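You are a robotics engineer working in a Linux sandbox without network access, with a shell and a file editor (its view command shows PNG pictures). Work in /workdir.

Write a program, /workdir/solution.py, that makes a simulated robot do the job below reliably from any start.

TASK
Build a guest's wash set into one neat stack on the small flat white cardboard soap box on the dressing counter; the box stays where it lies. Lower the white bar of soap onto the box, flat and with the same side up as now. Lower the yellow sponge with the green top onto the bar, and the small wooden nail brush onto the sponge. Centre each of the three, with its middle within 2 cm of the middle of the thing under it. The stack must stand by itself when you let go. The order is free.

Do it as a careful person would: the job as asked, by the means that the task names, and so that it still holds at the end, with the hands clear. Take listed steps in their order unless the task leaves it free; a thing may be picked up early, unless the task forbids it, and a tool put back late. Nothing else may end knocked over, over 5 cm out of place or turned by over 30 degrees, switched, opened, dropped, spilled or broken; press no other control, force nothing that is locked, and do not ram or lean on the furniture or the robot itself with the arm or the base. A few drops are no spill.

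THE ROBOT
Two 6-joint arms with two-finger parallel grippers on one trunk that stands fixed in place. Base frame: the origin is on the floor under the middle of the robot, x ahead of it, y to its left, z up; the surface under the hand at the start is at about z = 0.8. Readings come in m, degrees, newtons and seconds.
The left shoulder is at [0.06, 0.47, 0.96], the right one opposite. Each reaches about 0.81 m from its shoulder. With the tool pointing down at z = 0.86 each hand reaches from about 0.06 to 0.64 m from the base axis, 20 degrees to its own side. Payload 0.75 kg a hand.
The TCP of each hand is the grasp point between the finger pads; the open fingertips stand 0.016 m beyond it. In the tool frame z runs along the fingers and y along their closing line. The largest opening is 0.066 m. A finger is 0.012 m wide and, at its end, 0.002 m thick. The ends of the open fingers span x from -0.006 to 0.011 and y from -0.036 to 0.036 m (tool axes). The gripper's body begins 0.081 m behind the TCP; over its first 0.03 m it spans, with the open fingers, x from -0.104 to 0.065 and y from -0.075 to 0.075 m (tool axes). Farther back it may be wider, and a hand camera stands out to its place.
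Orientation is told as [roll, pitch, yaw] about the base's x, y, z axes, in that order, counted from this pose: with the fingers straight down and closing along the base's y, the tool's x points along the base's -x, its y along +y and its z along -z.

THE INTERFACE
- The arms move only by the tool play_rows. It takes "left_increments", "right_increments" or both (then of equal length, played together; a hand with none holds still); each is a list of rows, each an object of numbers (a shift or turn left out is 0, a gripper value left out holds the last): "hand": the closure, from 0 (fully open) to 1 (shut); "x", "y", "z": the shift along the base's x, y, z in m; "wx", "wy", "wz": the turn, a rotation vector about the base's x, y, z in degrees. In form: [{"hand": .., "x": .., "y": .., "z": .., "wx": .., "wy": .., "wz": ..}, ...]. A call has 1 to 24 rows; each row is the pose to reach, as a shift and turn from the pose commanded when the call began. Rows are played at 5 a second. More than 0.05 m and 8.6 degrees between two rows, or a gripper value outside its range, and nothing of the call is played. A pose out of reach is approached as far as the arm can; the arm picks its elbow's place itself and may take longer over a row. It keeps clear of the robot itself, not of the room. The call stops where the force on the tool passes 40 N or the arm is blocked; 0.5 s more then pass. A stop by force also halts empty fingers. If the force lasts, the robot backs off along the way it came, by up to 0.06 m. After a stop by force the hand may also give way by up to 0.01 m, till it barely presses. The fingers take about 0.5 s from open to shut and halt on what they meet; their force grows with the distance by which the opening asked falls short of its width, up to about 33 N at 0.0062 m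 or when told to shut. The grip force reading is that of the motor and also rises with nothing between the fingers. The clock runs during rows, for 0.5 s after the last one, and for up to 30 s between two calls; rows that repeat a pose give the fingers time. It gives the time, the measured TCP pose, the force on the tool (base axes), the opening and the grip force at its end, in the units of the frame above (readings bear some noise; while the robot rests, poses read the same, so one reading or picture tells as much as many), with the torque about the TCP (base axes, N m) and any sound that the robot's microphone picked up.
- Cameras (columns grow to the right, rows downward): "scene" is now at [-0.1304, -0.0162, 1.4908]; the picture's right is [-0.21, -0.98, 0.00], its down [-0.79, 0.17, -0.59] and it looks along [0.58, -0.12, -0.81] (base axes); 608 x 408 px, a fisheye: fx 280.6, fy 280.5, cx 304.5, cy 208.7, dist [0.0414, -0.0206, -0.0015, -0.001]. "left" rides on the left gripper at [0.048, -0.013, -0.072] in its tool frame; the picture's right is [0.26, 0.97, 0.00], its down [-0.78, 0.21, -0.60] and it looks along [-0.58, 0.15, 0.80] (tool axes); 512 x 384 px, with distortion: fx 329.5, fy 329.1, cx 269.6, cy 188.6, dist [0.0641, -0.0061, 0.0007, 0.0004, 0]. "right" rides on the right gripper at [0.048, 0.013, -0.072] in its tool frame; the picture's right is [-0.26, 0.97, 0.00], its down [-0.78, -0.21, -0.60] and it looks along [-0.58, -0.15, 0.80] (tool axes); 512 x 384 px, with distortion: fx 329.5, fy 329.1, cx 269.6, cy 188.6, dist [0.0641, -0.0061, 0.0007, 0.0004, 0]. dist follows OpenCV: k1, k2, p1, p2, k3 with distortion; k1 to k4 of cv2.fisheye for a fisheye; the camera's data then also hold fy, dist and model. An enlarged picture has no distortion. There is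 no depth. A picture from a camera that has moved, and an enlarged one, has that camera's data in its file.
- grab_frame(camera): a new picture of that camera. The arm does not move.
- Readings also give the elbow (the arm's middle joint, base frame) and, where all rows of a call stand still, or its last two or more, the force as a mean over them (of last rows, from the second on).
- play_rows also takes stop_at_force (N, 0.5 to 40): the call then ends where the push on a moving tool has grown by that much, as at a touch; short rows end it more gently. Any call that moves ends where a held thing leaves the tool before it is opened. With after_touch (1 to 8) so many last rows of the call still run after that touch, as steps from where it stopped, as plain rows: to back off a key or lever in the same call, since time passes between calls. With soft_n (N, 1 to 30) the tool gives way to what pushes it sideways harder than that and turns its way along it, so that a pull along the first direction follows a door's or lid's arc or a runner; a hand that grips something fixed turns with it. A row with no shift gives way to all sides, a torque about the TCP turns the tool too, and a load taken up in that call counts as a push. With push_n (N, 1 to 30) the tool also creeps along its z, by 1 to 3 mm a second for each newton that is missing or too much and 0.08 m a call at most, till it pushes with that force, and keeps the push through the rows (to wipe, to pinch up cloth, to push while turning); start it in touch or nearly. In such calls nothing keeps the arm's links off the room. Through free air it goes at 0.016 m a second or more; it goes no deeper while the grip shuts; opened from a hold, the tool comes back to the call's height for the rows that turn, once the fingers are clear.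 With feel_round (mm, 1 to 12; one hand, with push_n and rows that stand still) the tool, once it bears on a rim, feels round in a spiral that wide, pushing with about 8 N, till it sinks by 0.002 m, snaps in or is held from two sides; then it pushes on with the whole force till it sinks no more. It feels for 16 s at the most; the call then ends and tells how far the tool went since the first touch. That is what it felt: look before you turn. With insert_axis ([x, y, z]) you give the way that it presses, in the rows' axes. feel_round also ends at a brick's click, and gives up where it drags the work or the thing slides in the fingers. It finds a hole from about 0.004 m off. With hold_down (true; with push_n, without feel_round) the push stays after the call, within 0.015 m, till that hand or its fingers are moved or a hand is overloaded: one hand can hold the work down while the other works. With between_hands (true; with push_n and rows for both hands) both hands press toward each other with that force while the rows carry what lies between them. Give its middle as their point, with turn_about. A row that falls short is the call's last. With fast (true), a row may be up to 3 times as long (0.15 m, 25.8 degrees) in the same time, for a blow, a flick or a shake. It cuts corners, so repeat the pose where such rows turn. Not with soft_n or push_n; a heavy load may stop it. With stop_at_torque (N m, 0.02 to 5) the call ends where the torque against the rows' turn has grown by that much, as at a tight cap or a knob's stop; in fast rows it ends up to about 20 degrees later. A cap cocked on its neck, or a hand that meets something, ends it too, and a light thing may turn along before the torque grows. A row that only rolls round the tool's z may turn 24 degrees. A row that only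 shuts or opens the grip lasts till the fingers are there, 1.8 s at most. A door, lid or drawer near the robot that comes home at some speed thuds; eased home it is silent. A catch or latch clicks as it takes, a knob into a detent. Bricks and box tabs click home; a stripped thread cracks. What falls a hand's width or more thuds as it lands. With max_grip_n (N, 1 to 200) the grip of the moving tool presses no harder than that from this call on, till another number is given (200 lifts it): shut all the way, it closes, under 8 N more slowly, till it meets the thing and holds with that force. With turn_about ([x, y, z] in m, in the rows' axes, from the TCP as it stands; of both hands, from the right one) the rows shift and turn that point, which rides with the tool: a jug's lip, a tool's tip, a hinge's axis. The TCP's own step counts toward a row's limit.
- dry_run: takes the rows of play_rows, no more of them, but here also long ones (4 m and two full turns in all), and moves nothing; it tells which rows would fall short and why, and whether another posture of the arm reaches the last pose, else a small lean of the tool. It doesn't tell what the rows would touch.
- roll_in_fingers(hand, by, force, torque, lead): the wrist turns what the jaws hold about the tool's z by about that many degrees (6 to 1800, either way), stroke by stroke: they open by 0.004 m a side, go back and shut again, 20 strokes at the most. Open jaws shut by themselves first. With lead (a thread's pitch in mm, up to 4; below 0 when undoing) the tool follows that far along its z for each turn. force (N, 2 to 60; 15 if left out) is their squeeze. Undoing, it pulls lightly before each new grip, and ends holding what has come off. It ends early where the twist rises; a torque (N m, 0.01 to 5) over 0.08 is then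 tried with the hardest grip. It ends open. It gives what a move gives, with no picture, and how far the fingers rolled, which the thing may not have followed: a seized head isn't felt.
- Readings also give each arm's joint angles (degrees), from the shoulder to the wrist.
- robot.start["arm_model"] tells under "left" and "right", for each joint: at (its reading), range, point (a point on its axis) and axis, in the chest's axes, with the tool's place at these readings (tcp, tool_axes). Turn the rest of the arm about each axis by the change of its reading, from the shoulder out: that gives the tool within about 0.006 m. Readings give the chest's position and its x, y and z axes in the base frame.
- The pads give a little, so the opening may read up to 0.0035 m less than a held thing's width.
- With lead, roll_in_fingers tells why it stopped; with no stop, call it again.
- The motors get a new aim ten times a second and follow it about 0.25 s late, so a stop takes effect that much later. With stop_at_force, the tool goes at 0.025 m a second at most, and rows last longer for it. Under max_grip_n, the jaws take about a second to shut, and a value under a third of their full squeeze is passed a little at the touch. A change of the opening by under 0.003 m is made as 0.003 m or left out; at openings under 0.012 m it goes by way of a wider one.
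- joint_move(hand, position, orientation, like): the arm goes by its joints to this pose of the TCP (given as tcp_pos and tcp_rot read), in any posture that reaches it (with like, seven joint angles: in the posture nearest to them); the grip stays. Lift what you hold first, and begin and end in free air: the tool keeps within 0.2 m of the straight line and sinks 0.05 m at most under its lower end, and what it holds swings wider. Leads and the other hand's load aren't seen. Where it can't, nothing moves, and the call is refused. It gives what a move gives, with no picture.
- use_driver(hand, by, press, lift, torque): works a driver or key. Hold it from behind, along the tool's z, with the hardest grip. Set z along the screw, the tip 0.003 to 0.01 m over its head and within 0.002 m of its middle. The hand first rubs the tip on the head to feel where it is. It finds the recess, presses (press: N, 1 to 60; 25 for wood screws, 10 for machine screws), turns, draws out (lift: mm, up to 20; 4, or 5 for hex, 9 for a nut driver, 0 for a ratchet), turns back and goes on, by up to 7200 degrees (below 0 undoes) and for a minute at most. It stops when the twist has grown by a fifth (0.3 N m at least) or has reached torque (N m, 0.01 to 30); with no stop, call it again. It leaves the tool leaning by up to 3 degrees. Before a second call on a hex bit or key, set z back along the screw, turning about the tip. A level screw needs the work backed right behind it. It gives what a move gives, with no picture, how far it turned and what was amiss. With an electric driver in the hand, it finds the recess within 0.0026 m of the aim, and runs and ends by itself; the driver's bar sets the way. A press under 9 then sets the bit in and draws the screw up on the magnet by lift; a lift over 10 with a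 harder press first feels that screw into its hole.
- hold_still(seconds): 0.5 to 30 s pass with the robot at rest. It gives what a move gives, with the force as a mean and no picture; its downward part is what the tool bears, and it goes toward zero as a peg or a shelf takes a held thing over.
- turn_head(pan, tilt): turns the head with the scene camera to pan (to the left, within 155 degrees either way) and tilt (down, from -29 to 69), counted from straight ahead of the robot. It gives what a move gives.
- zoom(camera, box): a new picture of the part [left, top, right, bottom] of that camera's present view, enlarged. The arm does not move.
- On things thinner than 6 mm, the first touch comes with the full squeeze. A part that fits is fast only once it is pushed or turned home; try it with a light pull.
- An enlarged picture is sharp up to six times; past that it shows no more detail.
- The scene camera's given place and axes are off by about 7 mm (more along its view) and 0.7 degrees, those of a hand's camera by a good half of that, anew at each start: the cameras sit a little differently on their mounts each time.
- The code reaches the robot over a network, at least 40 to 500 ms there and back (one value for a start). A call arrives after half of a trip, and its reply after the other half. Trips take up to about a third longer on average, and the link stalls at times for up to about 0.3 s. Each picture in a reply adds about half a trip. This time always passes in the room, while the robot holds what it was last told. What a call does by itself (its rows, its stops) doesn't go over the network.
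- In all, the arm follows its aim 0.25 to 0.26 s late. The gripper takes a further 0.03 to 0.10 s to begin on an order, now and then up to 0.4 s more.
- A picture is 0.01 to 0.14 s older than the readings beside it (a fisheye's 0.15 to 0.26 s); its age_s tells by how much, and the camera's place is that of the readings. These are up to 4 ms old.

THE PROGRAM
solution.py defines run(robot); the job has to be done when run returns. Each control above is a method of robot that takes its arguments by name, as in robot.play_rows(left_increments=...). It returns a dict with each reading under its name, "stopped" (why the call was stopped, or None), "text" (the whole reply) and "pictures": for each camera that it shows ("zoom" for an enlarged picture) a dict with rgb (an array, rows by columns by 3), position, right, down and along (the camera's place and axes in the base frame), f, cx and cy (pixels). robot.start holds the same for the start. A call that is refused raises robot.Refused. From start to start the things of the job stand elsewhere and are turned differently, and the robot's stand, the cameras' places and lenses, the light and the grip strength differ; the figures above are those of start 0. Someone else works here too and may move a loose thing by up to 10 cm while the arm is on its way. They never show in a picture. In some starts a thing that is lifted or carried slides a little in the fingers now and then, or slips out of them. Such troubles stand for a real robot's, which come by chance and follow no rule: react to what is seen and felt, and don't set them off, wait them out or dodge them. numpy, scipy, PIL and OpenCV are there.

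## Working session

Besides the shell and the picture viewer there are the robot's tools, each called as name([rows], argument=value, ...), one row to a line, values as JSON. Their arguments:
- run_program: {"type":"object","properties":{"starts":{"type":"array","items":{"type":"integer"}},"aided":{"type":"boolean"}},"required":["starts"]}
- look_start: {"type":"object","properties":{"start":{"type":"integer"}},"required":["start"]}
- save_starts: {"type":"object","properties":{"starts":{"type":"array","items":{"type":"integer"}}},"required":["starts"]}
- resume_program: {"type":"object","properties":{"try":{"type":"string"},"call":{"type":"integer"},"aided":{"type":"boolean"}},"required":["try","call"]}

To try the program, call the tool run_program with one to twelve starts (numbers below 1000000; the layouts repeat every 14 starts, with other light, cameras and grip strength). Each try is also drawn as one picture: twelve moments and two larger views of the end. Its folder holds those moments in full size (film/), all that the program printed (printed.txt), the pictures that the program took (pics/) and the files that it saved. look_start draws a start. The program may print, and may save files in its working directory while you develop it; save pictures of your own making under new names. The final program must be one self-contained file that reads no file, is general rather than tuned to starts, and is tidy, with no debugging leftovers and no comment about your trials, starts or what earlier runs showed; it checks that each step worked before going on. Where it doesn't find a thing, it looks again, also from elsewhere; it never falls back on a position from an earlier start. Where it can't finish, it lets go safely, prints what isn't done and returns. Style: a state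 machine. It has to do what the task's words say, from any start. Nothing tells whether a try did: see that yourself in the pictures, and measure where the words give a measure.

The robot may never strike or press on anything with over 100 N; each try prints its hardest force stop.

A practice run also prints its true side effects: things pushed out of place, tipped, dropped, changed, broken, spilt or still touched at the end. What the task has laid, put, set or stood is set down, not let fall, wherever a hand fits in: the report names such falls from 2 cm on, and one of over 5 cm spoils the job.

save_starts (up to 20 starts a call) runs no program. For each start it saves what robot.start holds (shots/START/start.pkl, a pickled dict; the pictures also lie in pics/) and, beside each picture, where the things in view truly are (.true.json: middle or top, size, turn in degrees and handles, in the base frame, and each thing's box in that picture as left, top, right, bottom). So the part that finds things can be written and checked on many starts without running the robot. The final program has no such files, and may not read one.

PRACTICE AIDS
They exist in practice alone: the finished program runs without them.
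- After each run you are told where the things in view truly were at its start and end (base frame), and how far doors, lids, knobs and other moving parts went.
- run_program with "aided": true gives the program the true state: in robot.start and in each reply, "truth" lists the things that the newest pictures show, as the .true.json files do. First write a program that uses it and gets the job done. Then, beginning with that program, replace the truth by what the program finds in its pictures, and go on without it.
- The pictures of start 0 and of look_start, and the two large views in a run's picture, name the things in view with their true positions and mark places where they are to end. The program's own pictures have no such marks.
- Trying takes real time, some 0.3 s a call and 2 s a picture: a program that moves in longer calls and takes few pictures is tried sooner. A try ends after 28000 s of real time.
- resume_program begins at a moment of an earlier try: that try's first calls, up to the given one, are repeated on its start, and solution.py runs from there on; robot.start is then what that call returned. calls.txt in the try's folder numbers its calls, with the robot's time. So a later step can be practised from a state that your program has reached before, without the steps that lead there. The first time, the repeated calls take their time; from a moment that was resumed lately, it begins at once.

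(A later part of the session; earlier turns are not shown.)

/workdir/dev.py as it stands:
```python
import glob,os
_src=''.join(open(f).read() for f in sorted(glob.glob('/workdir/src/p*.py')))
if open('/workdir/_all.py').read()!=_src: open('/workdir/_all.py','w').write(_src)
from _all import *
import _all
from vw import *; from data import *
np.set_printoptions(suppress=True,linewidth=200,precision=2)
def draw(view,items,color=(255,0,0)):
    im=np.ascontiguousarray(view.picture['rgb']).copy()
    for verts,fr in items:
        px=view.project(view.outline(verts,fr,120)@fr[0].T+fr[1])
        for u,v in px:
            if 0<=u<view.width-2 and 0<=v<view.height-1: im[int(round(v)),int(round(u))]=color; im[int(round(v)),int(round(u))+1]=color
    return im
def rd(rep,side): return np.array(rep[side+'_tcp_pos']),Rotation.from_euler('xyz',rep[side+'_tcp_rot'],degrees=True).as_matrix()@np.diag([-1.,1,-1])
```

```bash
cd /workdir && cat src/p5_arm.py && cat t_tr.py
```

```text
# -------------------------------------------------------------------------------------- arms

class Trouble(Exception):
    """A step did not go as it should."""


class Rig:
    """The robot with its latest readings and the pose that each arm was last told."""

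    def __init__(self, robot):
        self.robot, self.readings = robot, dict(robot.start)
        self.commands = {side: self.pose(side) for side in SHOULDERS}

    def pose(self, side):
        return attitude(*self.readings[f"{side}_tcp_rot"][::-1]), np.array(self.readings[f"{side}_tcp_pos"])

    def call(self, control, **arguments):
        try:
            reply = getattr(self.robot, control)(**arguments)
        except self.robot.Refused as refusal:
            raise Trouble(f"{control} was refused: {refusal}") from refusal
        self.readings.update(reply)
        if reply.get("stopped"):
            self.commands = {side: self.pose(side) for side in SHOULDERS}
            raise Trouble(f"a move was stopped: {reply['stopped']}")
        for side in SHOULDERS:
            if f"{side} hand out of reach" in reply["text"]:
                self.commands[side] = self.pose(side)
                raise Trouble(f"the {side} hand fell short")
        return reply

    def picture(self, control, **arguments):
        return next(iter(self.call(control, **arguments)["pictures"].values()))


class Arm:
    """One arm's moves and its hand camera."""

    def __init__(self, rig, side):
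        self.rig, self.side = rig, side
        self.first_posture = list(rig.readings[f"{side}_joint angles"])
        self.camera_offset = np.zeros(3)
        self.counter = None
        self.tilt, self.tilt_spread = np.zeros(2), 3.5

    @property
    def pose(self):
        return self.rig.pose(self.side)

    @property
    def command(self):
        return self.rig.commands[self.side]

    @property
    def opening(self):
        return self.rig.readings[f"{self.side}_gripper_width"]

    @property
    def usual_error(self):
        """What is known beforehand of the error of the hand's pose: its tilt as last measured."""
        return np.array([0, 0, 0, *self.tilt, 0])

    def play(self, poses, opening=None, **options):
        for first in range(0, len(poses), 18):
            batch, (axes, point) = poses[first:first + 18], self.command
            rows = [dict(zip(("x", "y", "z", "wx", "wy", "wz"),
                             map(float, [*(pose[1] - point), *turn_vector(pose[0] @ axes.T)]))) for pose in batch]
            if opening is not None:
                rows[0]["hand"] = closure(opening)
            self.rig.call("play_rows", **{f"{self.side}_increments": rows}, **options)
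            self.rig.commands[self.side] = batch[-1]

    def set_opening(self, opening, force=200):
        self.play([self.command] * 4, opening, max_grip_n=force)

    def let_go(self, opening):
        """Open little by little, so that nothing springs out of the fingers."""
        steps = np.arange(opening, self.opening, -0.004)[::-1]
        self.rig.call("play_rows", **{f"{self.side}_increments": [
            {"hand": closure(step)} for step in [*steps, opening, opening]]})

    def glide(self, goal, pace=0.012):
        """A short straight move of the command, at so many m a row."""
        self.play(straight(self.command, goal, pace) + [goal])

    def creep(self, goal, climb, stuck=False):
        """A small exact move: the shoulder alone climbs, and the wrist alone points the hand at the goal.

        The elbow rests and the shoulder keeps one direction, so their friction does not bend the path.
        A shoulder that has just reversed may be stuck, and is then not counted on to follow.
        """
        shoulder = SHOULDERS[self.side]
        radius = (self.pose[1] - shoulder) * [1, 1, 0]
        rotation = turn(np.degrees(np.cross(radius, UP) * climb / (radius @ radius)))
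        tilt = rotation, shoulder - rotation @ shoulder
        axes, point = self.pose if stuck else compose(tilt, self.pose)
        along = axes[:, 2]
        aim = along[:2] + np.clip((goal[1] - point)[:2], -0.008, 0.008) / WRIST_LENGTH
        swivel = np.degrees(np.cross(along, np.append(aim, -np.sqrt(max(1 - aim @ aim, 0.05)))))
        swivel += along * np.clip((turn_vector(goal[0] @ axes.T) - swivel)[2] / along[2], -4, 4)
        axes, point = compose(tilt, self.command)
        wrist, axes = point - WRIST_LENGTH * axes[:, 2], turn(swivel) @ axes
        self.glide((axes, wrist + WRIST_LENGTH * axes[:, 2]), 0.006)

    def rise(self, height):
        """Straight up from where the hand is."""
        start = self.pose
        for _ in range(14):
            risen = self.pose[1][2] - start[1][2]
            if risen > height:
                break
            self.creep(start, 0.008 if risen < 0.012 else 0.012, stuck=risen < 0.002)

    def line_up(self, goal, height):
        """Come down to a height over a goal."""
        for _ in range(6):
            self.creep(goal, min(0.0, goal[1][2] + height - self.pose[1][2]))
            miss = self.pose[1] - goal[1]
            if np.hypot(*miss[:2]) < 0.0015 and miss[2] < height + 0.004:
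                break

    def sink(self, goal, floor):
        """Come down over a goal in small steps; true if the hand is held up before it gets to the floor.

        Until the shoulder has begun to move, its friction may hold the hand for many steps.
        """
        heights = [self.pose[1][2]]
        while heights[-1] > floor:
            stalled = len(heights) > 1 and heights[-2] - heights[-1] < 0.0007
            self.creep(self.pose if stalled else goal, -0.002, stuck=stalled)
            heights.append(self.pose[1][2])
            patience = 4 if heights[0] - heights[-1] > 0.003 else 13
            if len(heights) > patience and heights[-1 - patience] - heights[-1] < 0.002:
                self.creep(self.pose, 0.005, stuck=True)
                return True
        return False

    def steer(self, point):
        """Go straight to a point in small steps, each making up for how the hand trails its command."""
        for waypoint in np.linspace(self.pose[1], point, int(np.linalg.norm(point - self.pose[1]) / 0.007) + 2)[1:]:
            miss = waypoint - self.pose[1]
            if np.linalg.norm(miss) > 0.035:
                raise Trouble(f"the {self.side} hand is held up")
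            self.glide((self.command[0], self.command[1] + np.clip(miss, -0.012, 0.012)))

    def travel(self, goal, obstacles, load=None):
        """A long move that passes over the obstacles with the hand and with the points of its load."""
        points = hand_points(self.opening) if load is None else np.vstack([hand_points(self.opening), load])
        poses = self.swing(self.command, goal)
        floors = []
        for pose in poses:
            body = placed(points, pose)
            floors.append(pose[1][2] + max(np.max(
                obstacle.top + 0.06 - body[:, 2], initial=-1.0, where=look_up(obstacle.distance, body) < 0.04)
                for obstacle in obstacles))
        floors = np.minimum(np.maximum.accumulate(floors), np.maximum.accumulate(floors[::-1])[::-1])
        floors = maximum_filter1d(floors, 3)
        rows = [self.command]
        for pose in [raised(pose, max(0.0, floor - pose[1][2])) for pose, floor in zip(poses, floors)]:
            rows += straight(rows[-1], pose, 0.025)
        self.play(rows[1:] + rows[-1:])

    def swing(self, start, goal):
        """Poses between two, the wrist going straight and turning the way that its stop allows."""
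        ends = []
        for axes, point in (start, goal):
            heading, angles = posture(self.side, axes, point)[1], angles_of(axes)
            angles[0] = heading + wrap(angles[0] - heading)
            ends.append(np.array([*(point - WRIST_LENGTH * axes[:, 2])[:2], point[2], *angles]))
        change = ends[1] - ends[0]
        length = np.linalg.norm(change[:3]) + 0.1 * np.radians(abs(change[3]))
        poses = []
        for state in np.linspace(*ends, int(max(length / 0.022, np.linalg.norm(change[3:]) / 7.5)) + 2):
            axes = attitude(*state[3:])
            poses.append((axes, state[:3] + WRIST_LENGTH * axes[:, 2] * [1, 1, 0]))
        return poses

    def parking_pose(self, most_twist):
        """At the side, out of the head camera's sight, with the wrist's twist much as it is."""
        heading = posture(self.side, *self.command)[1]
        twist = np.clip(wrap(angles_of(self.command[0])[0] - heading), -most_twist, most_twist)
        point = np.array([0.30, 0.9 * SHOULDERS[self.side][1], 1.04])
        return attitude(posture(self.side, attitude(0), point)[1] + twist), point

    def park(self, obstacles):
        self.travel(self.parking_pose(150), obstacles)

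    def anchor(self):
        """Park by the joints, in the first posture, so that later shifts count from a known pose."""
        axes, point = self.parking_pose(120)
        self.rig.call("joint_move", hand=self.side, position=point.tolist(),
                      orientation=angles_of(axes)[::-1].tolist(), like=self.first_posture)
        self.rig.commands[self.side] = axes, point

    def calibrate(self):
        """Find where the hand camera sits on its mount from the open fingers in its picture."""
        view = View(self.rig.picture("grab_frame", camera=self.side))
        axes, point = self.pose
        fingers = {sign: Shape((), "dark", finger(sign, self.opening, 0.035)) for sign in (1, -1)}
        offset, _, support = fit(view, fingers, lambda shift: dict.fromkeys(fingers, (axes, point + axes @ shift)),
                                 np.zeros(3), np.eye(3) / 0.004 ** 2, (30, 20, 12, 6, 3, 3))
        found = min(share.confirmed for share in support.values()) > 0.45
        if found:
            self.camera_offset = offset
        return found

    def look(self):
        picture = self.rig.picture("grab_frame", camera=self.side)
        view = View(picture, -self.pose[0] @ self.camera_offset, self.counter)
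        for sign in (1, -1):
            view.hidden |= cv2.dilate(view.silhouette(finger(sign, self.opening, 0.068), self.pose), np.ones((7, 7)))
        if self.counter is None:
            self.counter = view.counter
        return view


def closure(opening):
    return float(np.clip(1 - opening / FULL_OPENING, 0, 1))


def straight(start, goal, pace):
    """Evenly spaced poses after start, up to goal."""
    shift, twist = goal[1] - start[1], turn_vector(goal[0] @ start[0].T)
    count = int(max(np.linalg.norm(shift) / pace, np.linalg.norm(twist) / 8)) + 1
    return [(turn(twist * share) @ start[0], start[1] + shift * share) for share in np.arange(1, count + 1) / count]


def peeking(pose, point):
    """A pose, swivelled about the wrist if need be so that a point is well within the camera's picture."""
    axes, wrist = pose[0], pose[1] - WRIST_LENGTH * pose[0][:, 2]
    x, _, z = (point - wrist) @ axes
    axes = axes @ turn([0, max(0.0, np.degrees(np.arctan2(x, z)) + 9), 0])
    return axes, wrist + WRIST_LENGTH * axes[:, 2]


def motion(values, centre):
    """The frame that turns about a centre by values[3:6] degrees and shifts by values[:3]."""
    rotation = turn(values[3:6])
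    return rotation, centre + values[:3] - rotation @ centre


def corrected(view, pose, error):
    """A hand camera's view from where it truly is, given the error of the hand's pose."""
    return view.shifted(motion(error, pose[1]))


def reseated(arm, shape, held):
    """A held thing's frame in the tool's, shifted by as much as the hand camera shows it to have slid."""
    def seat(values):
        return compose(motion(values, np.zeros(3)), held)

    values, _, support = fit(arm.look(), {"held": shape}, lambda trial: {"held": compose(arm.pose, seat(trial))},
                             np.zeros(6), np.diag(np.power([0.008, 0.001, 0.008, 2, 6, 2], -2.0)),
                             (40, 24, 14, 8, 5, 3))
    return (held[0], seat(values)[1]) if confirmed(support) > 0.5 else held


class Sighting:
    """Follows a pile in the hand camera, and so learns how far the hand is from where it reads.

    The top of the pile is the reference. All other things have some play, and help to tell the tilt.
    """

    def __init__(self, arm, pile, things):
        self.arm, self.names, self.things = arm, list(pile), {**things, **pile}
        self.error = arm.usual_error
        self.covariance = np.diag(np.square([0.02, 0.02, 0.008, arm.tilt_spread, arm.tilt_spread, 5]))
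        self.drift = np.array([0.002, 0.002, 0.002, 0.7, 0.7, 0.7])
        self.view = None

    def true(self, pose):
        return turn(self.error[3:]) @ pose[0], pose[1] + self.error[:3]

    def reading(self, pose):
        return turn(self.error[3:]).T @ pose[0], pose[1] - self.error[:3]

    def find(self):
        view, top = self.arm.look(), self.names[-1]
        results = []
        for guess in candidates(view, {top: self.things[top]}, turns=(-15, 0, 15)):
            offset = self.things[top].point - guess[top].point
            if np.linalg.norm(offset) < 0.05:
                error, covariance, pile, support = self._fit(view, [*offset, *self.error[3:]], (24, 24, 14, 8))
                if abs(error[2]) < 0.018 and np.hypot(*error[3:5]) < 10:
                    results.append((likeness(corrected(view, self.arm.pose, error), pile, support), error, covariance))
        sureness, *state = max(results, key=lambda result: result[0], default=(0.0,))
        if sureness < LIKELY:
            raise Trouble(f"the {top} is not where it was")
        self.error, self.covariance = state

    def follow(self):
        self.covariance = self.covariance + np.diag(self.drift ** 2)
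        view = self.arm.look()
        error, covariance, _, support = self._fit(view, self.error, (14, 8))
        if confirmed(support) < 0.5:
            raise Trouble(f"the {self.names[-1]} has moved")
        self.error, self.covariance, self.view = error, covariance, corrected(view, self.arm.pose, error)

    def fix_tilt(self):
        """Keep the tilt from here on: close up, rounded outlines would only lead it astray."""
        self.arm.tilt, self.arm.tilt_spread = self.error[3:5], 1.8
        self.drift[3:5] = 0.0
        self.covariance = np.linalg.inv(np.linalg.inv(self.covariance) + np.diag([0, 0, 0, 400, 400, 0]))

    def _fit(self, view, start, spans):
        centre = self.arm.pose[1]
        play = np.ravel([[1e-5, 1e-5, 0.01] if name == self.names[-1] else [0.004, 0.004, 3] for name in self.things])

        def frames_of(values):
            back = inverse(motion(values, centre))
            return {name: compose(back, spot.frame) for name, spot in nudged(self.things, values[6:]).items()}

        information = block_diag(np.linalg.inv(self.covariance), np.diag(play ** -2.0))
        mean = np.append(self.error, 0 * play)
        shapes = shapes_of(self.things)
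        values = fit(view, shapes, frames_of, mean, information, spans, np.append(start, 0 * play))[0]
        if self.names == ["box", "soap"]:
            frame = frames_of(values)["soap"]
            offset = lettering(view, frame)
            if offset is not None:
                values[:3] -= frame[0] @ offset
        values, posterior, support = fit(view, shapes, frames_of, mean, information, (5, 3, 3), values)
        spots = nudged(self.things, values[6:])
        return (values[:6], np.linalg.inv(posterior)[:6, :6],
                {name: spots[name] for name in self.names}, {name: support[name] for name in self.names})
from rp import *
import sys
r,a,b=sys.argv[1],int(sys.argv[2]),int(sys.argv[3]); side=sys.argv[4]
for e in log(r):
    if e[0]=='call' and a<=e[1]<=b:
        R=e[4]; T=e[6]
        print(e[1],e[2][:5],R['clock'],np.round(np.array(R[side+'_tcp_pos'])*1e3).astype(int),np.round(R[side+'_tcp_rot']).astype(int),'w',round(R[side+'_gripper_width']*1e3,1),' '.join(f"{n[:3]}({c[0]*1e3:.0f},{c[1]*1e3:.0f},{c[2]*1e3:.0f},y{y:.0f},t{t})" for n,(c,y,t) in T.items() if n in sys.argv[5:]), R.get('sound') or '')
```

```bash
cd /workdir && cat t_rel.py; cat rp.py; grep -n "STATE\|@\|RELEASE" runs/031_start67/log.txt | head -80
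```

```text
from rp import *
import sys,glob,re
for r in sys.argv[1:]:
  for f in sorted(glob.glob(f'runs/{r}*/log.txt')):
    L={e[1]:e for e in log(f.replace('.txt','.pkl')) if e[0]=='call'}; print(f[5:-8])
    for blk in open(f).read().split(' MOVE ')[1:]:
        head=blk.split('\n')[0]; name=head.split()[0].split('-')[0]
        if name=='soap' or ',800,' in head.split(') (')[-1] or ' RELEASE' not in blk: continue
        a=int(re.findall(r' LOWER #(\d+)',blk)[-1]); b=int(re.findall(r' RELEASE #(\d+)',blk)[-1]); c=int(re.findall(r' SURVEY #(\d+)',blk)[-1])
        def st(n):
            T=L[n][6]; F=turn(UP*L[a][6]['soap'][1]); o=T['soap'][0]
            g=lambda k:((T[k][0]-o)@F*1e3)
            return f"s({g('sponge')[0]:.0f},{g('sponge')[1]:.0f},{T['sponge'][2]})"+(f"b({g('brush')[0]:.0f},{g('brush')[1]:.0f},{g('brush')[2]:.0f},{T['brush'][2]})" if name=='brush' else '')+(f"T{T['soap'][2]}" if T['soap'][2]>1 else '')
        print('  ',name[:3],st(min(a+4,b)),'> down',st(b),'> open',st(b+1),'> end',st(c))
from dev import *
import glob
def log(run): return pickle.load(open(glob.glob(f'runs/{run}*/log.pkl')[0] if not run.startswith('runs') else run,'rb'))
def unpic(p): p=dict(p); p['rgb']=cv2.imdecode(p['rgb'],1); return p
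class FakeArm:
    def __init__(s,sn): s.sn=sn; s.pose=sn['pose']; s.opening=sn['opening']; s.side=sn['side']; s.camera_offset=sn['offset']; s.counter=sn['counter']; s.rig=s
    def picture(s,*a,**k): return unpic(s.sn['pic'])
    def look(s): s.seen=Arm.look(s); return s.seen
def spots(d): return {n:Spot(POSTURES[n][v[6] if len(v)>6 else 0],*v[:6]) for n,v in d.items()}
def label(im,t): cv2.putText(im,t,(4,16),0,.55,(255,255,0),2); return im
def show(e):
    if e[0]=='survey':
        v=View(unpic(e[1])); return draw(v,[(s.shape.vertices,s.frame) for n,s in spots(e[3]).items()])
    a=FakeArm(e[1]); v=a.look()
    if e[0]=='sight': return label(draw(v.shifted(motion(e[5],a.pose[1])),[(s.shape.vertices,s.frame) for n,s in spots(e[2]).items()]),f"#{e[1]['n']} {e[6]}")
    return label(draw(v,[(POSTURES[e[2]][0].vertices,compose(a.pose,e[4] or e[3]))]),f"#{e[1]['n']} held")
def pick(L,ns): return [e for e in L if e[0] in('sight','held') and e[1]['n'] in ns]
27: RELEASE #59 t 70.2
87: RELEASE #194 t 227.2
119: RELEASE #266 t 313.3
173: RELEASE #377 t 470.6
200: RELEASE #441 t 551.8
233: RELEASE #515 t 648.8
265: RELEASE #582 t 736.8
```

```bash
cd /workdir && cat src/p4_plan.py | head -130; cat debug.py
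```

```text
# ---------------------------------------------------------------------------------- planning

SHOULDERS = {"left": np.array([0.06, 0.47, 0.96]), "right": np.array([0.06, -0.47, 0.96])}
ARM_LENGTH = 0.606
WRIST_LENGTH = 0.2
FINGERTIP = 0.016
FULL_OPENING = 0.066
CLUTTER_TOP = COUNTER_Z + 0.07
HOVER = 0.085
MOVE_COST = 3.0
OVERTURN = 112


@dataclass(frozen=True)
class Grip:
    """A way of handling a thing: where the hand goes in its frame, and what the fingers do there.

    A grip without force only shoves.
    """
    heading: float
    lean: float
    offset: tuple
    tips: float
    opening: float
    cost: float
    force: float = 0.0
    widths: tuple = (0.0, 0.0)
    flip: float = field(default=0.0, compare=False)

    @property
    def frame(self):
        height = self.tips + FINGERTIP * np.cos(np.radians(self.lean))
        return attitude(self.heading + self.flip, self.lean), turn(UP * self.flip) @ [*self.offset, height]


LEAN_COSTS = {0: 0.5, 10: 0.15, 20: 0.0, 28: 0.1, 35: 0.3}
OVERTURNING_GRIPS = [Grip(0, 42, (0.012, 0), 0.009, FULL_OPENING, 0.0, 200, (0.049, 0.059))]


def grips_for(name, shape):
    """The sponge is as wide as the fingers open, so it is pinched by a corner, and only lying flat."""
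    if name == "sponge":
        return [Grip(45 * sign, lean, (0.0375, 0.0225 * sign), 0.014, FULL_OPENING, cost, 22, (0.004, 0.03))
                for sign in (1, -1) for lean, cost in ((13, 0.0), (18, 1.0))]
    tips, opening, widths = {SOAP: (0.009, FULL_OPENING, (0.049, 0.059)),
                             BRUSH: (0.013, 0.048, (0.03, 0.04))}.get(shape, (0.007, 0.054, (0.028, 0.04)))
    return [Grip(0, lean, (0, 0), tips, opening, cost, 200, widths) for lean, cost in LEAN_COSTS.items()]


def shoves_for(spot, direction):
    """The fingers behind a thing; a standing sponge is best toppled from its green side, near its top."""
    size, ahead = spot.shape.size, turn(UP * direction)[:, 0]
    offset = -ahead * (np.abs(ahead) @ size / 2 + 0.028)
    greenward = sum(ahead @ vertices.mean(axis=0) for colour, vertices in spot.shape.parts if colour == "green")
    drawback = 10 * abs(ahead[0]) + 250 * max(greenward, 0) if spot.is_standing else 0.0
    return [Grip(direction + back, lean, tuple(offset[:2]), max(0.012, size[2] - 0.022), 0.024, cost + drawback)
            for back in (0, 180) for lean, cost in LEAN_COSTS.items()]


def finger(sign, opening, length):
    """Vertices of the outer part of a finger, in the tool's frame."""
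    return np.array([[x, sign * (opening / 2 + y), FINGERTIP - back] for back in (0.0, length)
                     for x in (-0.0014 - 0.33 * back, 0.0085 + 0.22 * back)
                     for y in (0.078 * back, 0.002 + 0.38 * back)])


def hand_points(opening):
    """Points on the outside of the fingers and the gripper's body, in the tool's frame."""
    fingers = [finger(sign, opening, length)[[5, 7]] for sign in (1, -1) for length in np.arange(0, 0.08, 0.014)]
    body = [*product((-0.035, 0.035), np.linspace(-0.075, 0.075, 7), [-0.075]),
            *product([0.067], (-0.025, 0.0, 0.025), [-0.068]),
            *product((-0.07, -0.104), (-0.04, 0.0, 0.04), (-0.1, -0.14))]
    return np.vstack([*fingers, body])


def posture(side, axes, point):
    """The shoulder's distance to the wrist, the wrist's heading from it, and its bend and twist."""
    offset = point - WRIST_LENGTH * axes[..., 2] - SHOULDERS[side]
    stretch = np.linalg.norm(offset, axis=-1)
    heading = np.arctan2(offset[..., 1], offset[..., 0])
    pitch = np.arcsin(offset[..., 2] / stretch) - np.arccos(np.minimum(stretch / ARM_LENGTH, 1))
    forearm = np.stack([np.cos(heading) * np.cos(pitch), np.sin(heading) * np.cos(pitch), np.sin(pitch)], axis=-1)
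    x, y, z = np.einsum("...i,...ij->j...", forearm, axes)
    return stretch, np.degrees(heading), np.degrees(np.arccos(z)), np.degrees(np.arctan2(y, -x))


def strain(side, axes, point):
    """The cost of a pose for an arm: how near it comes to the limits of its reach and of its wrist."""
    stretch, _, bend, twist = posture(side, axes, point)
    limits = [ramp(stretch, 0.585, 0.615), ramp(stretch, 0.33, 0.25), ramp(np.abs(twist), 150, 185),
              ramp(bend, 112, 135), ramp(bend, 20, -10)]
    return ramp(stretch, 0.555, 0.585) ** 2 + 60 * np.sum(np.square(limits), axis=0)


def look_up(grid, points):
    rows = np.clip(np.rint((points[..., 0] - GRID_X[0]) / CELL).astype(int), 0, len(GRID_X) - 1)
    columns = np.clip(np.rint((points[..., 1] - GRID_Y[0]) / CELL).astype(int), 0, len(GRID_Y) - 1)
    return grid[rows, columns]


@dataclass(frozen=True)
class Obstacle:
    """Something upright: each grid cell's distance to its footprint, and its top."""
    distance: np.ndarray
    top: float

    def clearance(self, points):
        return np.hypot(look_up(self.distance, points), np.maximum(points[..., 2] - self.top, 0)).min(axis=-1)


def everywhere(top):
    return Obstacle(np.zeros((len(GRID_X), len(GRID_Y))), top)


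def obstacles_of(things, without=None):
    obstacles = []
    for spot in (spot for name, spot in things.items() if name != without):
        cells = np.stack(np.broadcast_arrays(GRID_X[:, None] - spot.x, GRID_Y[None, :] - spot.y), axis=-1)
        outside = np.abs(cells @ turn(UP * spot.yaw)[:2, :2]) - np.array(spot.shape.size[:2]) / 2
        obstacles.append(Obstacle(np.linalg.norm(np.maximum(outside, 0), axis=-1), spot.top))
    return obstacles


def next_spot(pile, shape):
    """Where the next thing belongs on a pile: over the top one's middle, in line with it.

    The sponge rocks on the soap's domed top, so the brush goes over the soap's ridge to balance it.
    """
    name, spot = list(pile.items())[-1]


# DEBUG
import pickle, sys, traceback
np.set_printoptions(suppress=True, linewidth=200, precision=1)
_N = {'soap box': 'box', 'bar of soap': 'soap', 'sponge': 'sponge', 'nail brush': 'brush'}
_T, _LOG, _F, _C = {}, [], [], []
_print = print
def print(*a): _F.append(' '.join(map(str, a)))
def _truth(rep):
    t = rep.get('truth') or []
    if isinstance(t, dict): t = t.get('things', sum([v.get('things', []) if isinstance(v, dict) else v for v in t.values() if not isinstance(v, float)], []))
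    for o in t:
        if o['name'] in _N:
            if 'corners' in o:
                c = np.array(o['corners']); _C[:] = [c]
                d = min([a - b for i, a in enumerate(c) for b in c[:i]], key=lambda d: abs(np.linalg.norm(d) - 0.09))
                yaw = np.degrees(np.arctan2(d[1], d[0])); tilt = f"+{(o['top_z'] - o['centre'][2]) * 1e3 - 16:.0f}"
            else: yaw, tilt = o['yaw'], o.get('tilt')
            _T[_N[o['name']]] = (np.array(o['centre']), yaw, tilt)
def _tt(): return ' '.join(f"{n}({c[0]*1e3:.0f},{c[1]*1e3:.0f},{c[2]*1e3:.0f},y{y:.0f},t{t})" for n, (c, y, t) in _T.items())
_call = Rig.call
def call(self, control, **kw):
    self.n = getattr(self, 'n', 0) + 1
    try: return _call(self, control, **kw)
    finally:
        _truth(self.readings)
        _LOG.append(('call', self.n, control, kw, {k: v for k, v in self.readings.items() if k not in ('pictures', 'truth', 'arm_model')}, dict(self.commands), dict(_T)))
Rig.call = call
_look = Arm.look
def look(self):
    v = _look(self); self.seen = v
    return v
Arm.look = look
def _snap(arm):
    v = arm.seen; pic = dict(v.picture); pic['rgb'] = cv2.imencode('.png', pic['rgb'])[1]
    return dict(n=arm.rig.n, pic=pic, side=arm.side, pose=arm.pose, opening=arm.opening, offset=arm.camera_offset, counter=arm.counter, truth=dict(_T))
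def _sp(g): return {n: (s.x, s.y, s.z, s.yaw, s.tilt_x, s.tilt_y, POSTURES[n].index(s.shape)) for n, s in g.items()}
_fit0 = Sighting._fit
def _fit1(self, *a):
    r = _fit0(self, *a); self.sure.append(round(float(confirmed(r[3])), 2)); self.last = r; return r
Sighting._fit = _fit1
def _sight(name):
    f = getattr(Sighting, name)
    def g(self):
        before = (self.error.copy(), self.covariance.copy(), self.drift.copy(), name); self.sure = []
        try: return f(self)
        finally:
            _LOG.append(('sight', _snap(self.arm), _sp(self.last[2] if self.sure else {n: self.things[n] for n in self.names}), _sp(self.things), before, self.error.copy(), self.sure))
            print('   #%d' % self.arm.rig.n, self.names[-1], self.sure, 't', self.error[:3] * 1e3, 'w', self.error[3:], 'z', round(self.arm.pose[1][2] * 1e3))
    setattr(Sighting, name, g)
_sight('find'); _sight('follow')
_cal = Arm.calibrate
def _cal1(self):
    r = _cal(self); print('   cal', self.side, r, self.camera_offset * 1e3); return r
Arm.calibrate = _cal1
def _inhand(job, tag, look=True):
    arm, n = job.arm, job.move.name
    if look: arm.look(); _LOG.append(('pic', _snap(arm), n, job.held, tag))
    if n in _T: print('   hand', tag, '#%d' % arm.rig.n, ((_T[n][0] - arm.pose[1]) @ arm.pose[0] - job.r0) * 1e3, 'yaw', round(wrap(_T[n][1] - angles_of(arm.pose[0])[0] - job.y0, 180)), 'tilt', _T[n][2], 'w', arm.opening)
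_interpret = interpret
def interpret(view, pile, *a):
    r = _interpret(view, pile, *a); pic = dict(view.picture); pic['rgb'] = cv2.imencode('.png', pic['rgb'])[1]
    _LOG.append(('survey', pic, _sp(pile), _sp(r), dict(_T)))
    print('   seen', ' '.join(f"{n}({s.x*1e3:.0f},{s.y*1e3:.0f},{s.z*1e3:.0f},y{s.yaw:.0f},p{POSTURES[n].index(s.shape)})" for n, s in r.items()), '| true', _tt())
    return r
def _rel():
    out = []
    for lo, up in zip(LAYERS, LAYERS[1:]):
        if lo in _T and up in _T and _T[up][0][2] > _T[lo][0][2] + 0.015:
            d = (_T[up][0] - _T[lo][0]) @ turn(UP * _T['soap'][1]) * 1e3
            out.append(f"{up}({d[0]:.0f},{d[1]:.0f},{d[2]:.0f},y{wrap(_T[up][1] - _T[lo][1], 180):.0f},t{_T[up][2]})")
    return ' '.join(out)
def _wrap(name):
    f = getattr(Job, name)
    def g(self):
        print(' ' + name.upper(), '#%d' % getattr(self.rig, 'n', 0), 't', self.rig.readings['clock'])
        if name == 'grasp' and self.move.name in _T:
            c = _T[self.move.name]; self.r0 = (c[0] - self.arm.pose[1]) @ self.arm.pose[0]; self.y0 = c[1] - angles_of(self.arm.pose[0])[0]
        if name == 'release':
            g_ = self.release_pose(); print('   at', (self.arm.pose[1] - g_[1]) * 1e3, angles_of(self.arm.pose[0]) - angles_of(g_[0])); _inhand(self, 'down', False); print('   before', _rel())
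        r = f(self)
        if name in ('grasp', 'carry'): _inhand(self, name, PICS)
        if name == 'survey': print('   stack', _rel())
        if name == 'shove': self.arm.look(); print('   shoved', _tt())
        return r
    setattr(Job, name, g)
PICS = False
_begin = Job.begin
def _begin1(self, m):
    print(' MOVE', m.name + ('' if m.grip.force else '-SHOVE') + '-FLIP' * bool(m.target.is_overturned) + '-p%d' % POSTURES[m.name].index(m.source.shape) * (m.source.shape is not POSTURES[m.name][0]), m.side, m.grip.heading, m.grip.lean, f'c{m.cost:.0f}', *[f"({s.x*1e3:.0f},{s.y*1e3:.0f},{s.z*1e3:.0f},y{s.yaw:.0f})" for s in (m.source, m.target)])
    return _begin(self, m)
Job.begin = _begin1
_glimpse = Job.glimpse_rest
def _gl(self):
    r = _glimpse(self); print(' GLIMPSE', r, dict(self.doubts), {n: (round(s.x * 1e3), round(s.y * 1e3), round(s.yaw)) for n, s in self.things.items()}); return r
Job.glimpse_rest = _gl
INJECT = 0
_rng, _drops = [], []
_carry = Job.carry
def _carry1(self):
    if not _rng: _rng.append(np.random.default_rng(int(abs(self.rig.robot.start['left_tcp_pos'][0]) * 1e4 + abs(self.rig.robot.start['right_tcp_pos'][1]) * 1e7) + INJECT))
    if INJECT and self.move.name not in _drops and self.move.target.is_stacked and _rng[0].random() < 0.75:
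        _drops.append(self.move.name); arm = self.arm
        def play(poses, opening=None, **o):
            del arm.play
            d = np.array([np.linalg.norm((compose(p, self.held)[1] - self.move.target.point)[:2]) for p in poses])
            k = int(np.argmin(np.abs(d - _rng[0].uniform(0.025, 0.09)))); arm.play(poses[:k + 1] + [poses[k]])
            arm.set_opening(FULL_OPENING); arm.look(); print(f'!! dropped {self.move.name} at {d[k] * 1e3:.0f}', _tt()); raise Trouble('injected')
        arm.play = play
    return _carry(self)
Job.carry = _carry1
for _s in State:
    if hasattr(Job, _s.name.lower()): _wrap(_s.name.lower())
RESUME = False
_init = Job.__init__
def _init1(self, robot):
    _init(self, robot)
    if RESUME:
        self.head_view(*HEAD_VIEWS[0]); self.failed_states.append(State.CARRY); self.move = True; self.set_down = set(LAYERS)
        for lo, n in zip((None,) + LAYERS, LAYERS):
            c, y, _ = _T[n]
            if lo and (c[2] < _T[lo][0][2] + 0.025 or np.linalg.norm((c - _T[lo][0])[:2]) > 0.03): break
            self.pile[n] = Spot(POSTURES[n][0], c[0], c[1], self.pile[lo].top if lo else COUNTER_Z, y)
Job.__init__ = _init1
_run = run
def run(robot):
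    _truth(robot.start)
    try: _run(robot)
    except Exception: _F.append(traceback.format_exc()); _print(traceback.format_exc()[-200:])
    open('log.txt', 'w').write('\n'.join(_F) + '\n'); pickle.dump(_LOG, open('log.pkl', 'wb'))
    _print('; '.join(l[:46] for l in _F if not l.startswith((' ', 'Traceback')) and 'injected' not in l), _rel())
_overlap = overlap
def overlap(a, b):
    r = _overlap(a, b); print('   overlap', round(float(r), 2)); return r
_reseated = reseated
def reseated(arm, shape, held):
    r = _reseated(arm, shape, held); print('   reseat', r is not held, arm.pose[0] @ (r[1] - held[1]) * 1e3)
    _LOG.append(('pic', _snap(arm), next(n for n in POSTURES if shape in POSTURES[n]), r, 'reseat')); return r
```

```bash
cd /workdir && sed -n 125,291p src/p4_plan.py; sed -n 55,125p runs/031_start67/log.txt
```

```text
def next_spot(pile, shape):
    """Where the next thing belongs on a pile: over the top one's middle, in line with it.

    The sponge rocks on the soap's domed top, so the brush goes over the soap's ridge to balance it.
    """
    name, spot = list(pile.items())[-1]
    if name == "sponge":
        across = pile["soap"].frame[0][:, 1]
        spot = spot.moved(*across[:2] * np.clip((pile["soap"].point - spot.point) @ across, -0.008, 0.008))
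    return replace(spot, shape=shape, z=spot.top)


def pile_below(pile, name):
    """The pile as it is, or will be, when it is the named thing's turn."""
    below = {}
    for layer in LAYERS[:LAYERS.index(name)]:
        below[layer] = pile.get(layer) or next_spot(below, POSTURES[layer][0])
    return below


def overturned(spot):
    """A spot's thing on its end, tilted so far that it will fall onto its other face."""
    spot = Spot(spot.shape, spot.x, spot.y, 0.0, spot.yaw, *(turn(UP * spot.yaw)[:2, 1] * -OVERTURN))
    return replace(spot, z=COUNTER_Z - placed(spot.shape.vertices, spot.frame)[:, 2].min())


@dataclass(frozen=True)
class Move:
    """One arm brings a thing from one spot to another."""
    name: str
    side: str
    grip: Grip
    source: Spot
    target: Spot
    cost: float


def cheapest(moves):
    return min(moves, key=lambda move: move.cost)


class Planner:
    """Rates ways of moving the things by the strain on the arms and the room around the hands."""

    def __init__(self, clutter, inland):
        self.clutter, self.inland = Obstacle(clutter, CLUTTER_TOP), inland
        self.low_clutter = Obstacle(clutter, COUNTER_Z + 0.02)
        self.failures = Counter()

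    def shun(self, move):
        """Make a failed move dearer, and a little also all others with that arm and heading."""
        self.failures.update([(move.side, move.grip), (move.side, move.name, move.grip.heading)])

    def hold_costs(self, name, grips, spots, obstacles):
        """The cost of each grip with each arm (rows) at each of the spots (columns)."""
        rotations = np.array([spot.frame[0] for spot in spots])
        points, costs = np.array([spot.point for spot in spots]), []
        for grip in grips:
            axes, tcp = rotations @ grip.frame[0], rotations @ grip.frame[1] + points
            hand = hand_points(grip.opening) @ axes.transpose(0, 2, 1) + tcp[:, None]
            room = np.min([obstacle.clearance(hand) for obstacle in obstacles], axis=0)
            crowding = 2 * ramp(room, 0.03, 0.01) ** 2 + 20 * ramp(room, 0.01, 0.0) ** 2
            crowding += 2 * ramp(self.clutter.clearance(hand), 0.015, 0.0)
            crowding += 10 * ramp(self.low_clutter.clearance(hand), 0.008, 0.0)
            for side in SHOULDERS:
                failures = 0.3 * self.failures[side, grip] ** 2 + 0.1 * self.failures[side, name, grip.heading] ** 2
                costs.append(crowding + strain(side, axes, tcp + UP * HOVER) + grip.cost + failures)
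        return np.array(costs)

    def best_holds(self, name, grips, spots, obstacles):
        """As hold_costs for the better way round of each spot, and the turn that makes it so."""
        both = [self.hold_costs(name, grips, [spot.moved(0, 0, flip) for spot in spots], obstacles)
                for flip in (0, 180)]
        return np.min(both, axis=0), 180 * np.argmin(both, axis=0)

    def take_cost(self, name, things):
        spot = things[name]
        return self.best_holds(name, grips_for(name, spot.shape), [spot], obstacles_of(things, name))[0].min()

    def free_spots(self, shape, obstacles):
        """Spots on the bare counter where a thing could be set down, each with its cost."""
        free = np.min([self.inland, self.clutter.distance, *(other.distance for other in obstacles)], axis=0)
        spots = [Spot(shape, GRID_X[row], GRID_Y[column], COUNTER_Z, yaw)
                 for row, column in product(range(32, 140, 6), range(60, 300, 6)) if free[row, column] > 0.03
                 for yaw in range(0, 180, 15)]
        room = look_up(free, np.array([spot.footprint() for spot in spots])).min(axis=1)
        costs = 2 * ramp(room, 0.045, 0.015) ** 2 + 10 * ramp(room, 0.018, 0.008)
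        return [spot for spot, space in zip(spots, room) if space > 0.008], costs[room > 0.008]

    def best_carry(self, name, things, grips, ends, end_costs, end_turns):
        """The cheapest way of taking a thing to one of the ends, given what each hold costs there."""
        take, turns = self.best_holds(name, grips, [things[name]], obstacles_of(things, name))
        hold, end = np.unravel_index(np.argmin(take + end_costs), end_costs.shape)
        grip, side = list(product(grips, SHOULDERS))[hold]
        target = ends[end].moved(0, 0, end_turns[hold, end] - turns[hold, 0])
        return Move(name, side, replace(grip, flip=turns[hold, 0]), things[name], target,
                    take[hold, 0] + end_costs[hold, end])

    def ways(self, name, things, pile):
        """The first moves of the cheapest ways onto the pile: directly, by way of free spots, after a shove."""
        shape, pile = things[name].shape, pile_below(pile, name)
        grips, later = grips_for(name, shape), obstacles_of({**things, **pile}, name)
        around = later + obstacles_of(things, name)
        skews = np.arange(-90, 90, 10)
        goals = [next_spot(pile, shape).moved(0, 0, skew) for skew in skews]
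        put, put_turns = self.best_holds(name, grips, goals, later)
        put = put + np.sqrt(np.abs(skews)) * 1.5
        spots, spot_costs = self.free_spots(shape, around)
        rest, rest_turns = self.best_holds(name, grips, spots, around)
        onward = spot_costs + MOVE_COST + (rest + put.min(axis=1, keepdims=True)).min(axis=0)
        second_rest = (rest + onward).min(axis=1, keepdims=True)
        onward = np.minimum(onward, spot_costs + MOVE_COST + (rest + second_rest).min(axis=0))
        moves = [self.best_carry(name, things, grips, goals, put, put_turns),
                 self.best_carry(name, things, grips, spots, rest + onward, rest_turns)]
        if not things[name].is_stacked:
            shove, relayed = self.shove(name, things), moves[1].cost - self.take_cost(name, things)
            moves.append(replace(shove, cost=shove.cost + relayed + 2 * MOVE_COST))
        return moves

    def aside(self, name, things, pile):
        """The best move that brings a thing to a free spot."""
        return cheapest(self.ways(name, things, pile)[1:])

    def shove(self, name, things):
        """The best push of a thing to where it can be taken; the hand ends one step farther on than it."""
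        source, others, moves = things[name], obstacles_of(things, name), []
        fixed = np.min([self.inland - 0.015, self.clutter.distance, obstacles_of({"box": things["box"]})[0].distance],
                       axis=0)
        loose = np.min([other.distance for other in others], axis=0)
        lengths, least = np.arange(0, 0.15, 0.02), 5 if source.is_standing else 3
        for direction in range(0, 360, 90):
            track = [source.moved(*turn(UP * (source.yaw + direction))[:2, 0] * length) for length in lengths]
            bodies = np.array([spot.footprint(0.005) for spot in track])
            jams = np.sum(10 * (look_up(fixed, bodies) <= 0) + (look_up(loose, bodies) <= 0), axis=1)
            jams = np.maximum.accumulate(jams - jams[0])
            ends = [replace(spot, shape=POSTURES[name][0], z=COUNTER_Z) for spot in track]
            takes = self.best_holds(name, grips_for(name, ends[0].shape), ends, others)[0].min(axis=0)
            grips = shoves_for(source, direction)
            costs = np.maximum.accumulate(self.hold_costs(name, grips, track, others), axis=1)
            costs = costs[:, least:] + (2 * jams + takes + 10 * lengths)[least - 1:-1]
            hold, end = np.unravel_index(np.argmin(costs), costs.shape)
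            grip, side = list(product(grips, SHOULDERS))[hold]
            moves.append(Move(name, side, grip, source, track[least + end], costs[hold, end]))
        return cheapest(moves)

    def overturning(self, name, things, pile):
        """The move that turns a thing over on a free spot, or that first brings it to where there is room."""
        others = obstacles_of(things, name)
        spots, spot_costs = self.free_spots(things[name].shape, others)
        ends = [overturned(spot.moved(0, 0, flip)) for flip in (0, 180) for spot in spots]
        costs = self.hold_costs(name, OVERTURNING_GRIPS, ends, others) + 3 * np.tile(spot_costs, 2)
        move = self.best_carry(name, things, OVERTURNING_GRIPS, ends, costs, 0 * costs)
        return move if move.cost < 3 * MOVE_COST else self.aside(name, things, pile)

    def burden(self, things, pile):
        """How hard the loose things will be to take, each at its turn."""
        return sum(self.take_cost(name, {**things, **pile_below(pile, name)}) for name in things if name not in pile)

    def next_move(self, things, pile):
        """The next layer's move, unless a later one lies in its way or too near the growing stack."""
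        relief = {name: self.burden(things, pile) - self.take_cost(name, things)
                  - self.burden({other: spot for other, spot in things.items() if other != name}, pile)
                  for name in LAYERS[len(pile) + 1:]}
        if relief and max(relief.values()) > MOVE_COST:
            return self.aside(max(relief, key=relief.get), things, pile)
        return cheapest(self.ways(LAYERS[len(pile)], things, pile))

GRASP: a move was stopped: stopped in row 3 (left hand): the held thing left the tool; the commanded pose is now the measured one
 RECOVER #113 t 132.7
 RETREAT #121 t 146.1
 SURVEY #123 t 152.9
   seen box(482,122,800,y-8,p0) soap(415,-27,800,y2,p0) sponge(365,142,800,y2,p0) brush(367,349,800,y-89,p0) | true soap(400,-26,815,y1,t0) box(465,119,817,y172,t0) sponge(353,139,816,y180,t+0) brush(358,343,817,y89,t0)
   stack 
 PLAN #125 t 154.2
 MOVE soap left 0 35 c3 (415,-27,800,y2) (482,122,834,y-8)
 AIM #125 t 154.2
   #128 box [1.0, 1.0] t [ 14.8 -10.5   6.7] w [-0.5 -2.6 -2.4] z 929
   #130 box [1.0] t [ 14.9 -10.2   6. ] w [-0.4 -2.5 -2.5] z 912
   #132 box [0.98] t [ 13.8 -11.3   5.3] w [-0.4 -2.3 -2.7] z 892
   #134 box [0.98] t [ 13.4 -11.2   5. ] w [-0.4 -2.3 -2.7] z 890
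   #136 box [0.94] t [ 13.5 -11.6   4.3] w [-0.4 -2.3 -2.9] z 869
 APPROACH #142 t 174.9
   #145 soap [1.0] t [ 13.7 -13.9   0.5] w [-0.6 -2.6 -0.6] z 911
   #147 soap [1.0] t [ 12.9 -16.3   0.4] w [ 0.8 -3.  -0.7] z 890
   #149 soap [1.0] t [ 11.5 -16.4   0.4] w [ 0.8 -3.3 -1. ] z 870
   #151 soap [1.0] t [ 11.7 -16.1   0.1] w [ 0.8 -3.3 -1. ] z 867
   #153 soap [1.0] t [ 11.6 -16.2   0.3] w [ 0.8 -3.3 -1. ] z 868
   #155 soap [1.0] t [ 11.6 -16.1   0.2] w [ 0.8 -3.3 -1. ] z 868
   #157 soap [1.0] t [ 11.3 -15.8   0.4] w [ 0.8 -3.3 -1. ] z 858
   #159 soap [1.0] t [ 11.5 -15.7   0.5] w [ 0.8 -3.3 -1.1] z 851
   #161 soap [1.0] t [ 11.2 -15.3   0.7] w [ 0.8 -3.3 -1.1] z 840
   #163 soap [1.0] t [ 10.9 -15.2   0.4] w [ 0.8 -3.3 -1.2] z 831
   #165 soap [1.0] t [ 10.6 -15.1   0.6] w [ 0.8 -3.3 -1.1] z 824
 GRASP #165 t 193.4
   hand grasp #172 [ 0.4 -1.2 -0.9] yaw 1 tilt 2 w 0.0526
 CARRY #172 t 202.5
   hand carry #173 [ 0.7 -1.6  1.1] yaw 1 tilt 9 w 0.0521
 LOWER #173 t 205.7
   reseat True [-1.5  1.2 -3.3]
 RELEASE #194 t 227.2
   at [ 0.7 -0.   1.4] [-0.4 -2.5 -1.1]
   hand down #194 [-0.6 -1.3  0.5] yaw 0 tilt 8 w 0.0521
   before soap(-1,1,32,y0,t8)
 RETREAT #202 t 237.9
 SURVEY #204 t 243.5
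   seen box(482,122,800,y-8,p0) soap(483,123,834,y-7,p0) sponge(365,142,800,y2,p0) brush(367,348,800,y-89,p0) | true soap(464,119,849,y-8,t11) box(465,119,817,y172,t0) sponge(353,139,816,y180,t+0) brush(358,343,817,y89,t0)
   stack soap(-1,-0,32,y0,t11)
 PLAN #206 t 244.6
 MOVE sponge left 45 13 c1 (365,142,800,y2) (483,123,864,y-7)
 AIM #206 t 244.6
   #209 soap [0.72] t [21.5 -3.6 -7.1] w [ 0.8 -3.2  1. ] z 979
   #211 soap [1.0] t [20.7 -4.2 -2.9] w [ 0.5 -4.3  0.2] z 968
   #213 soap [1.0] t [20.4 -4.8 -1.4] w [ 0.6 -4.5 -0.4] z 949
   #215 soap [0.89] t [21.8 -2.5  1.2] w [ 0.6 -4.5 -0. ] z 931
   #217 soap [0.87] t [22.2 -2.1  2.7] w [ 0.6 -4.5  0.1] z 915
 APPROACH #223 t 266.0
   #226 sponge [1.0, 1.0] t [13.2 -7.8  4.6] w [ 0.5 -4.1 -0.4] z 932
   #228 sponge [1.0] t [13.1 -6.9  4.1] w [ 0.3 -4.2 -0.3] z 923
   #230 sponge [1.0] t [12.9 -6.7  3.6] w [ 0.2 -4.  -0.5] z 908
   #232 sponge [0.98] t [13.2 -5.6  2.3] w [ 0.2 -4.   0. ] z 887
   #234 sponge [1.0] t [13.1 -6.   0.5] w [ 0.2 -4.   0. ] z 868
   #236 sponge [1.0] t [13.1 -5.8  0.3] w [ 0.2 -4.  -0.1] z 857
   #238 sponge [1.0] t [13.3 -5.9  0.1] w [ 0.2 -4.  -0.1] z 846
   #240 sponge [1.0] t [13.2 -5.8 -0.3] w [ 0.2 -4.  -0.2] z 838
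   #242 sponge [0.98] t [13.  -6.  -0.6] w [ 0.2 -4.  -0.2] z 828
 GRASP #242 t 282.5
   hand grasp #248 [ 4.6 -1.7  1.6] yaw -2 tilt +3 w 0.007
 CARRY #248 t 291.8
   overlap 0.95
   hand carry #250 [ 6.8 -1.8  0. ] yaw -3 tilt +3 w 0.0066
 LOWER #250 t 295.7
 RELEASE #266 t 313.3
   at [ 0.  -0.2 -1.9] [-0.8  0.4 -4.8]
   hand down #266 [ 8.  -2.7 -5. ] yaw 3 tilt +3 w 0.0066
   before soap(-1,-0,32,y0,t10) sponge(1,3,31,y1,t+3)
 RETREAT #274 t 327.0
 SURVEY #276 t 333.0
   seen box(482,122,800,y-8,p0) soap(483,123,834,y-7,p0) sponge(486,142,864,y-8,p0) brush(367,349,800,y-89,p0) | true soap(464,122,849,y-8,t0) box(465,119,817,y172,t0) sponge(471,138,877,y-8,t+5) brush(358,343,817,y89,t0)
```

```bash
cd /workdir && grep -h "MOVE" runs/031_start67/log.txt; python3 t_tr.py 031_start67 186 215 left soap sponge
```

```text
 MOVE brush left 0 28 c8 (492,48,800,y1) (370,335,800,y90)
 MOVE soap left 0 28 c3 (414,-27,800,y0) (482,122,834,y-8)
 MOVE soap left 0 35 c3 (415,-27,800,y2) (482,122,834,y-8)
 MOVE sponge left 45 13 c1 (365,142,800,y2) (483,123,864,y-7)
 MOVE sponge left 45 13 c5 (486,142,864,y-8) (400,-40,800,y-75)
 MOVE sponge-p1 left 45 13 c2 (481,242,800,y2) (483,126,864,y171)
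 MOVE sponge-p1 left 45 13 c7 (484,145,864,y174) (400,-40,800,y105)
 MOVE sponge-p1 left 45 13 c2 (401,-58,800,y-75) (484,125,864,y-9)
 MOVE brush left 0 20 c2 (367,349,800,y-89) (485,134,896,y-176)
186 play_ 219.2 [469 132 862] [ -3  30 173] w 52.1 soa(462,120,851,y-8,t9) spo(353,139,816,y180,t+0) 
187 play_ 220.2 [470 132 862] [ -3  30 173] w 52.1 soa(464,120,851,y-8,t9) spo(353,139,816,y180,t+0) 
188 play_ 221.2 [470 132 862] [ -3  30 173] w 52.1 soa(464,120,851,y-8,t9) spo(353,139,816,y180,t+0) 
189 play_ 222.2 [470 132 860] [ -3  30 173] w 52.1 soa(464,120,850,y-8,t9) spo(353,139,816,y180,t+0) 
190 play_ 223.2 [471 132 859] [ -3  30 173] w 52.1 soa(464,120,849,y-8,t8) spo(353,139,816,y180,t+0) 
191 play_ 224.2 [470 132 859] [ -3  30 173] w 52.1 soa(464,120,849,y-8,t8) spo(353,139,816,y180,t+0) 
192 play_ 225.2 [470 132 859] [ -3  30 173] w 52.1 soa(464,120,849,y-8,t8) spo(353,139,816,y180,t+0) 
193 play_ 226.2 [471 132 858] [ -2  30 173] w 52.1 soa(464,120,849,y-8,t8) spo(353,139,816,y180,t+0) 
194 play_ 227.2 [470 132 859] [ -2  30 173] w 52.1 soa(464,120,849,y-8,t8) spo(353,139,816,y180,t+0) 
195 play_ 229.6 [470 133 854] [ -3  30 173] w 65.8 soa(464,119,849,y-8,t11) spo(353,139,816,y180,t+0) 
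196 play_ 230.8 [469 133 854] [ -3  29 173] w 65.8 soa(464,119,849,y-8,t11) spo(353,139,816,y180,t+0) 
197 play_ 232.0 [470 133 855] [ -3  30 174] w 65.8 soa(464,119,849,y-8,t11) spo(353,139,816,y180,t+0) 
198 play_ 233.2 [470 132 857] [ -3  30 173] w 65.8 soa(464,119,849,y-8,t11) spo(353,139,816,y180,t+0) 
199 play_ 234.3 [470 133 863] [ -3  30 173] w 65.8 soa(464,119,849,y-8,t11) spo(353,139,816,y180,t+0) 
200 play_ 235.6 [470 134 871] [ -3  30 174] w 65.8 soa(464,119,849,y-8,t11) spo(353,139,816,y180,t+0) 
201 play_ 236.8 [471 131 882] [ -2  31 174] w 65.8 soa(464,119,849,y-8,t11) spo(353,139,816,y180,t+0) 
202 play_ 237.9 [469 132 892] [ -1  31 174] w 65.8 soa(464,119,849,y-8,t11) spo(353,139,816,y180,t+0) 
203 play_ 242.3 [ 322  392 1032] [   0    4 -153] w 65.8 soa(464,119,849,y-8,t11) spo(353,139,816,y180,t+0) 
204 play_ 243.5 [ 304  420 1044] [   0    0 -149] w 65.8 soa(464,119,849,y-8,t11) spo(353,139,816,y180,t+0) 
205 turn_ 244.6 [ 304  420 1045] [   0    0 -149] w 65.8 soa(464,119,849,y-8,t11) spo(353,139,816,y180,t+0) 
206 zoom 244.6 [ 304  420 1045] [   0    0 -149] w 65.8 soa(464,119,849,y-8,t11) spo(353,139,816,y180,t+0) 
207 play_ 250.4 [466 145 984] [   0   24 -143] w 65.8 soa(464,119,849,y-8,t11) spo(353,139,816,y180,t+0) 
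208 play_ 251.4 [475 130 979] [   1   26 -143] w 65.8 soa(464,119,849,y-8,t11) spo(353,139,816,y180,t+0) 
209 grab_ 251.4 [475 130 979] [   1   26 -143] w 65.8 soa(464,119,849,y-8,t11) spo(353,139,816,y180,t+0) 
210 play_ 252.9 [457 130 968] [  -3   23 -144] w 65.8 soa(464,119,849,y-8,t11) spo(353,139,816,y180,t+0) 
211 grab_ 252.9 [457 130 968] [  -3   23 -144] w 65.8 soa(464,119,849,y-8,t11) spo(353,139,816,y180,t+0) 
212 play_ 254.7 [458 133 949] [  -2   24 -144] w 65.8 soa(464,119,849,y-8,t11) spo(353,139,816,y180,t+0) 
213 grab_ 254.7 [458 133 949] [  -2   24 -144] w 65.8 soa(464,119,849,y-8,t11) spo(353,139,816,y180,t+0) 
214 play_ 256.8 [421 107 931] [  -2   10 -142] w 65.8 soa(464,119,849,y-8,t11) spo(353,139,816,y180,t+0) 
215 grab_ 256.8 [421 107 931] [  -2   10 -142] w 65.8 soa(464,119,849,y-8,t11) spo(353,139,816,y180,t+0) 
```

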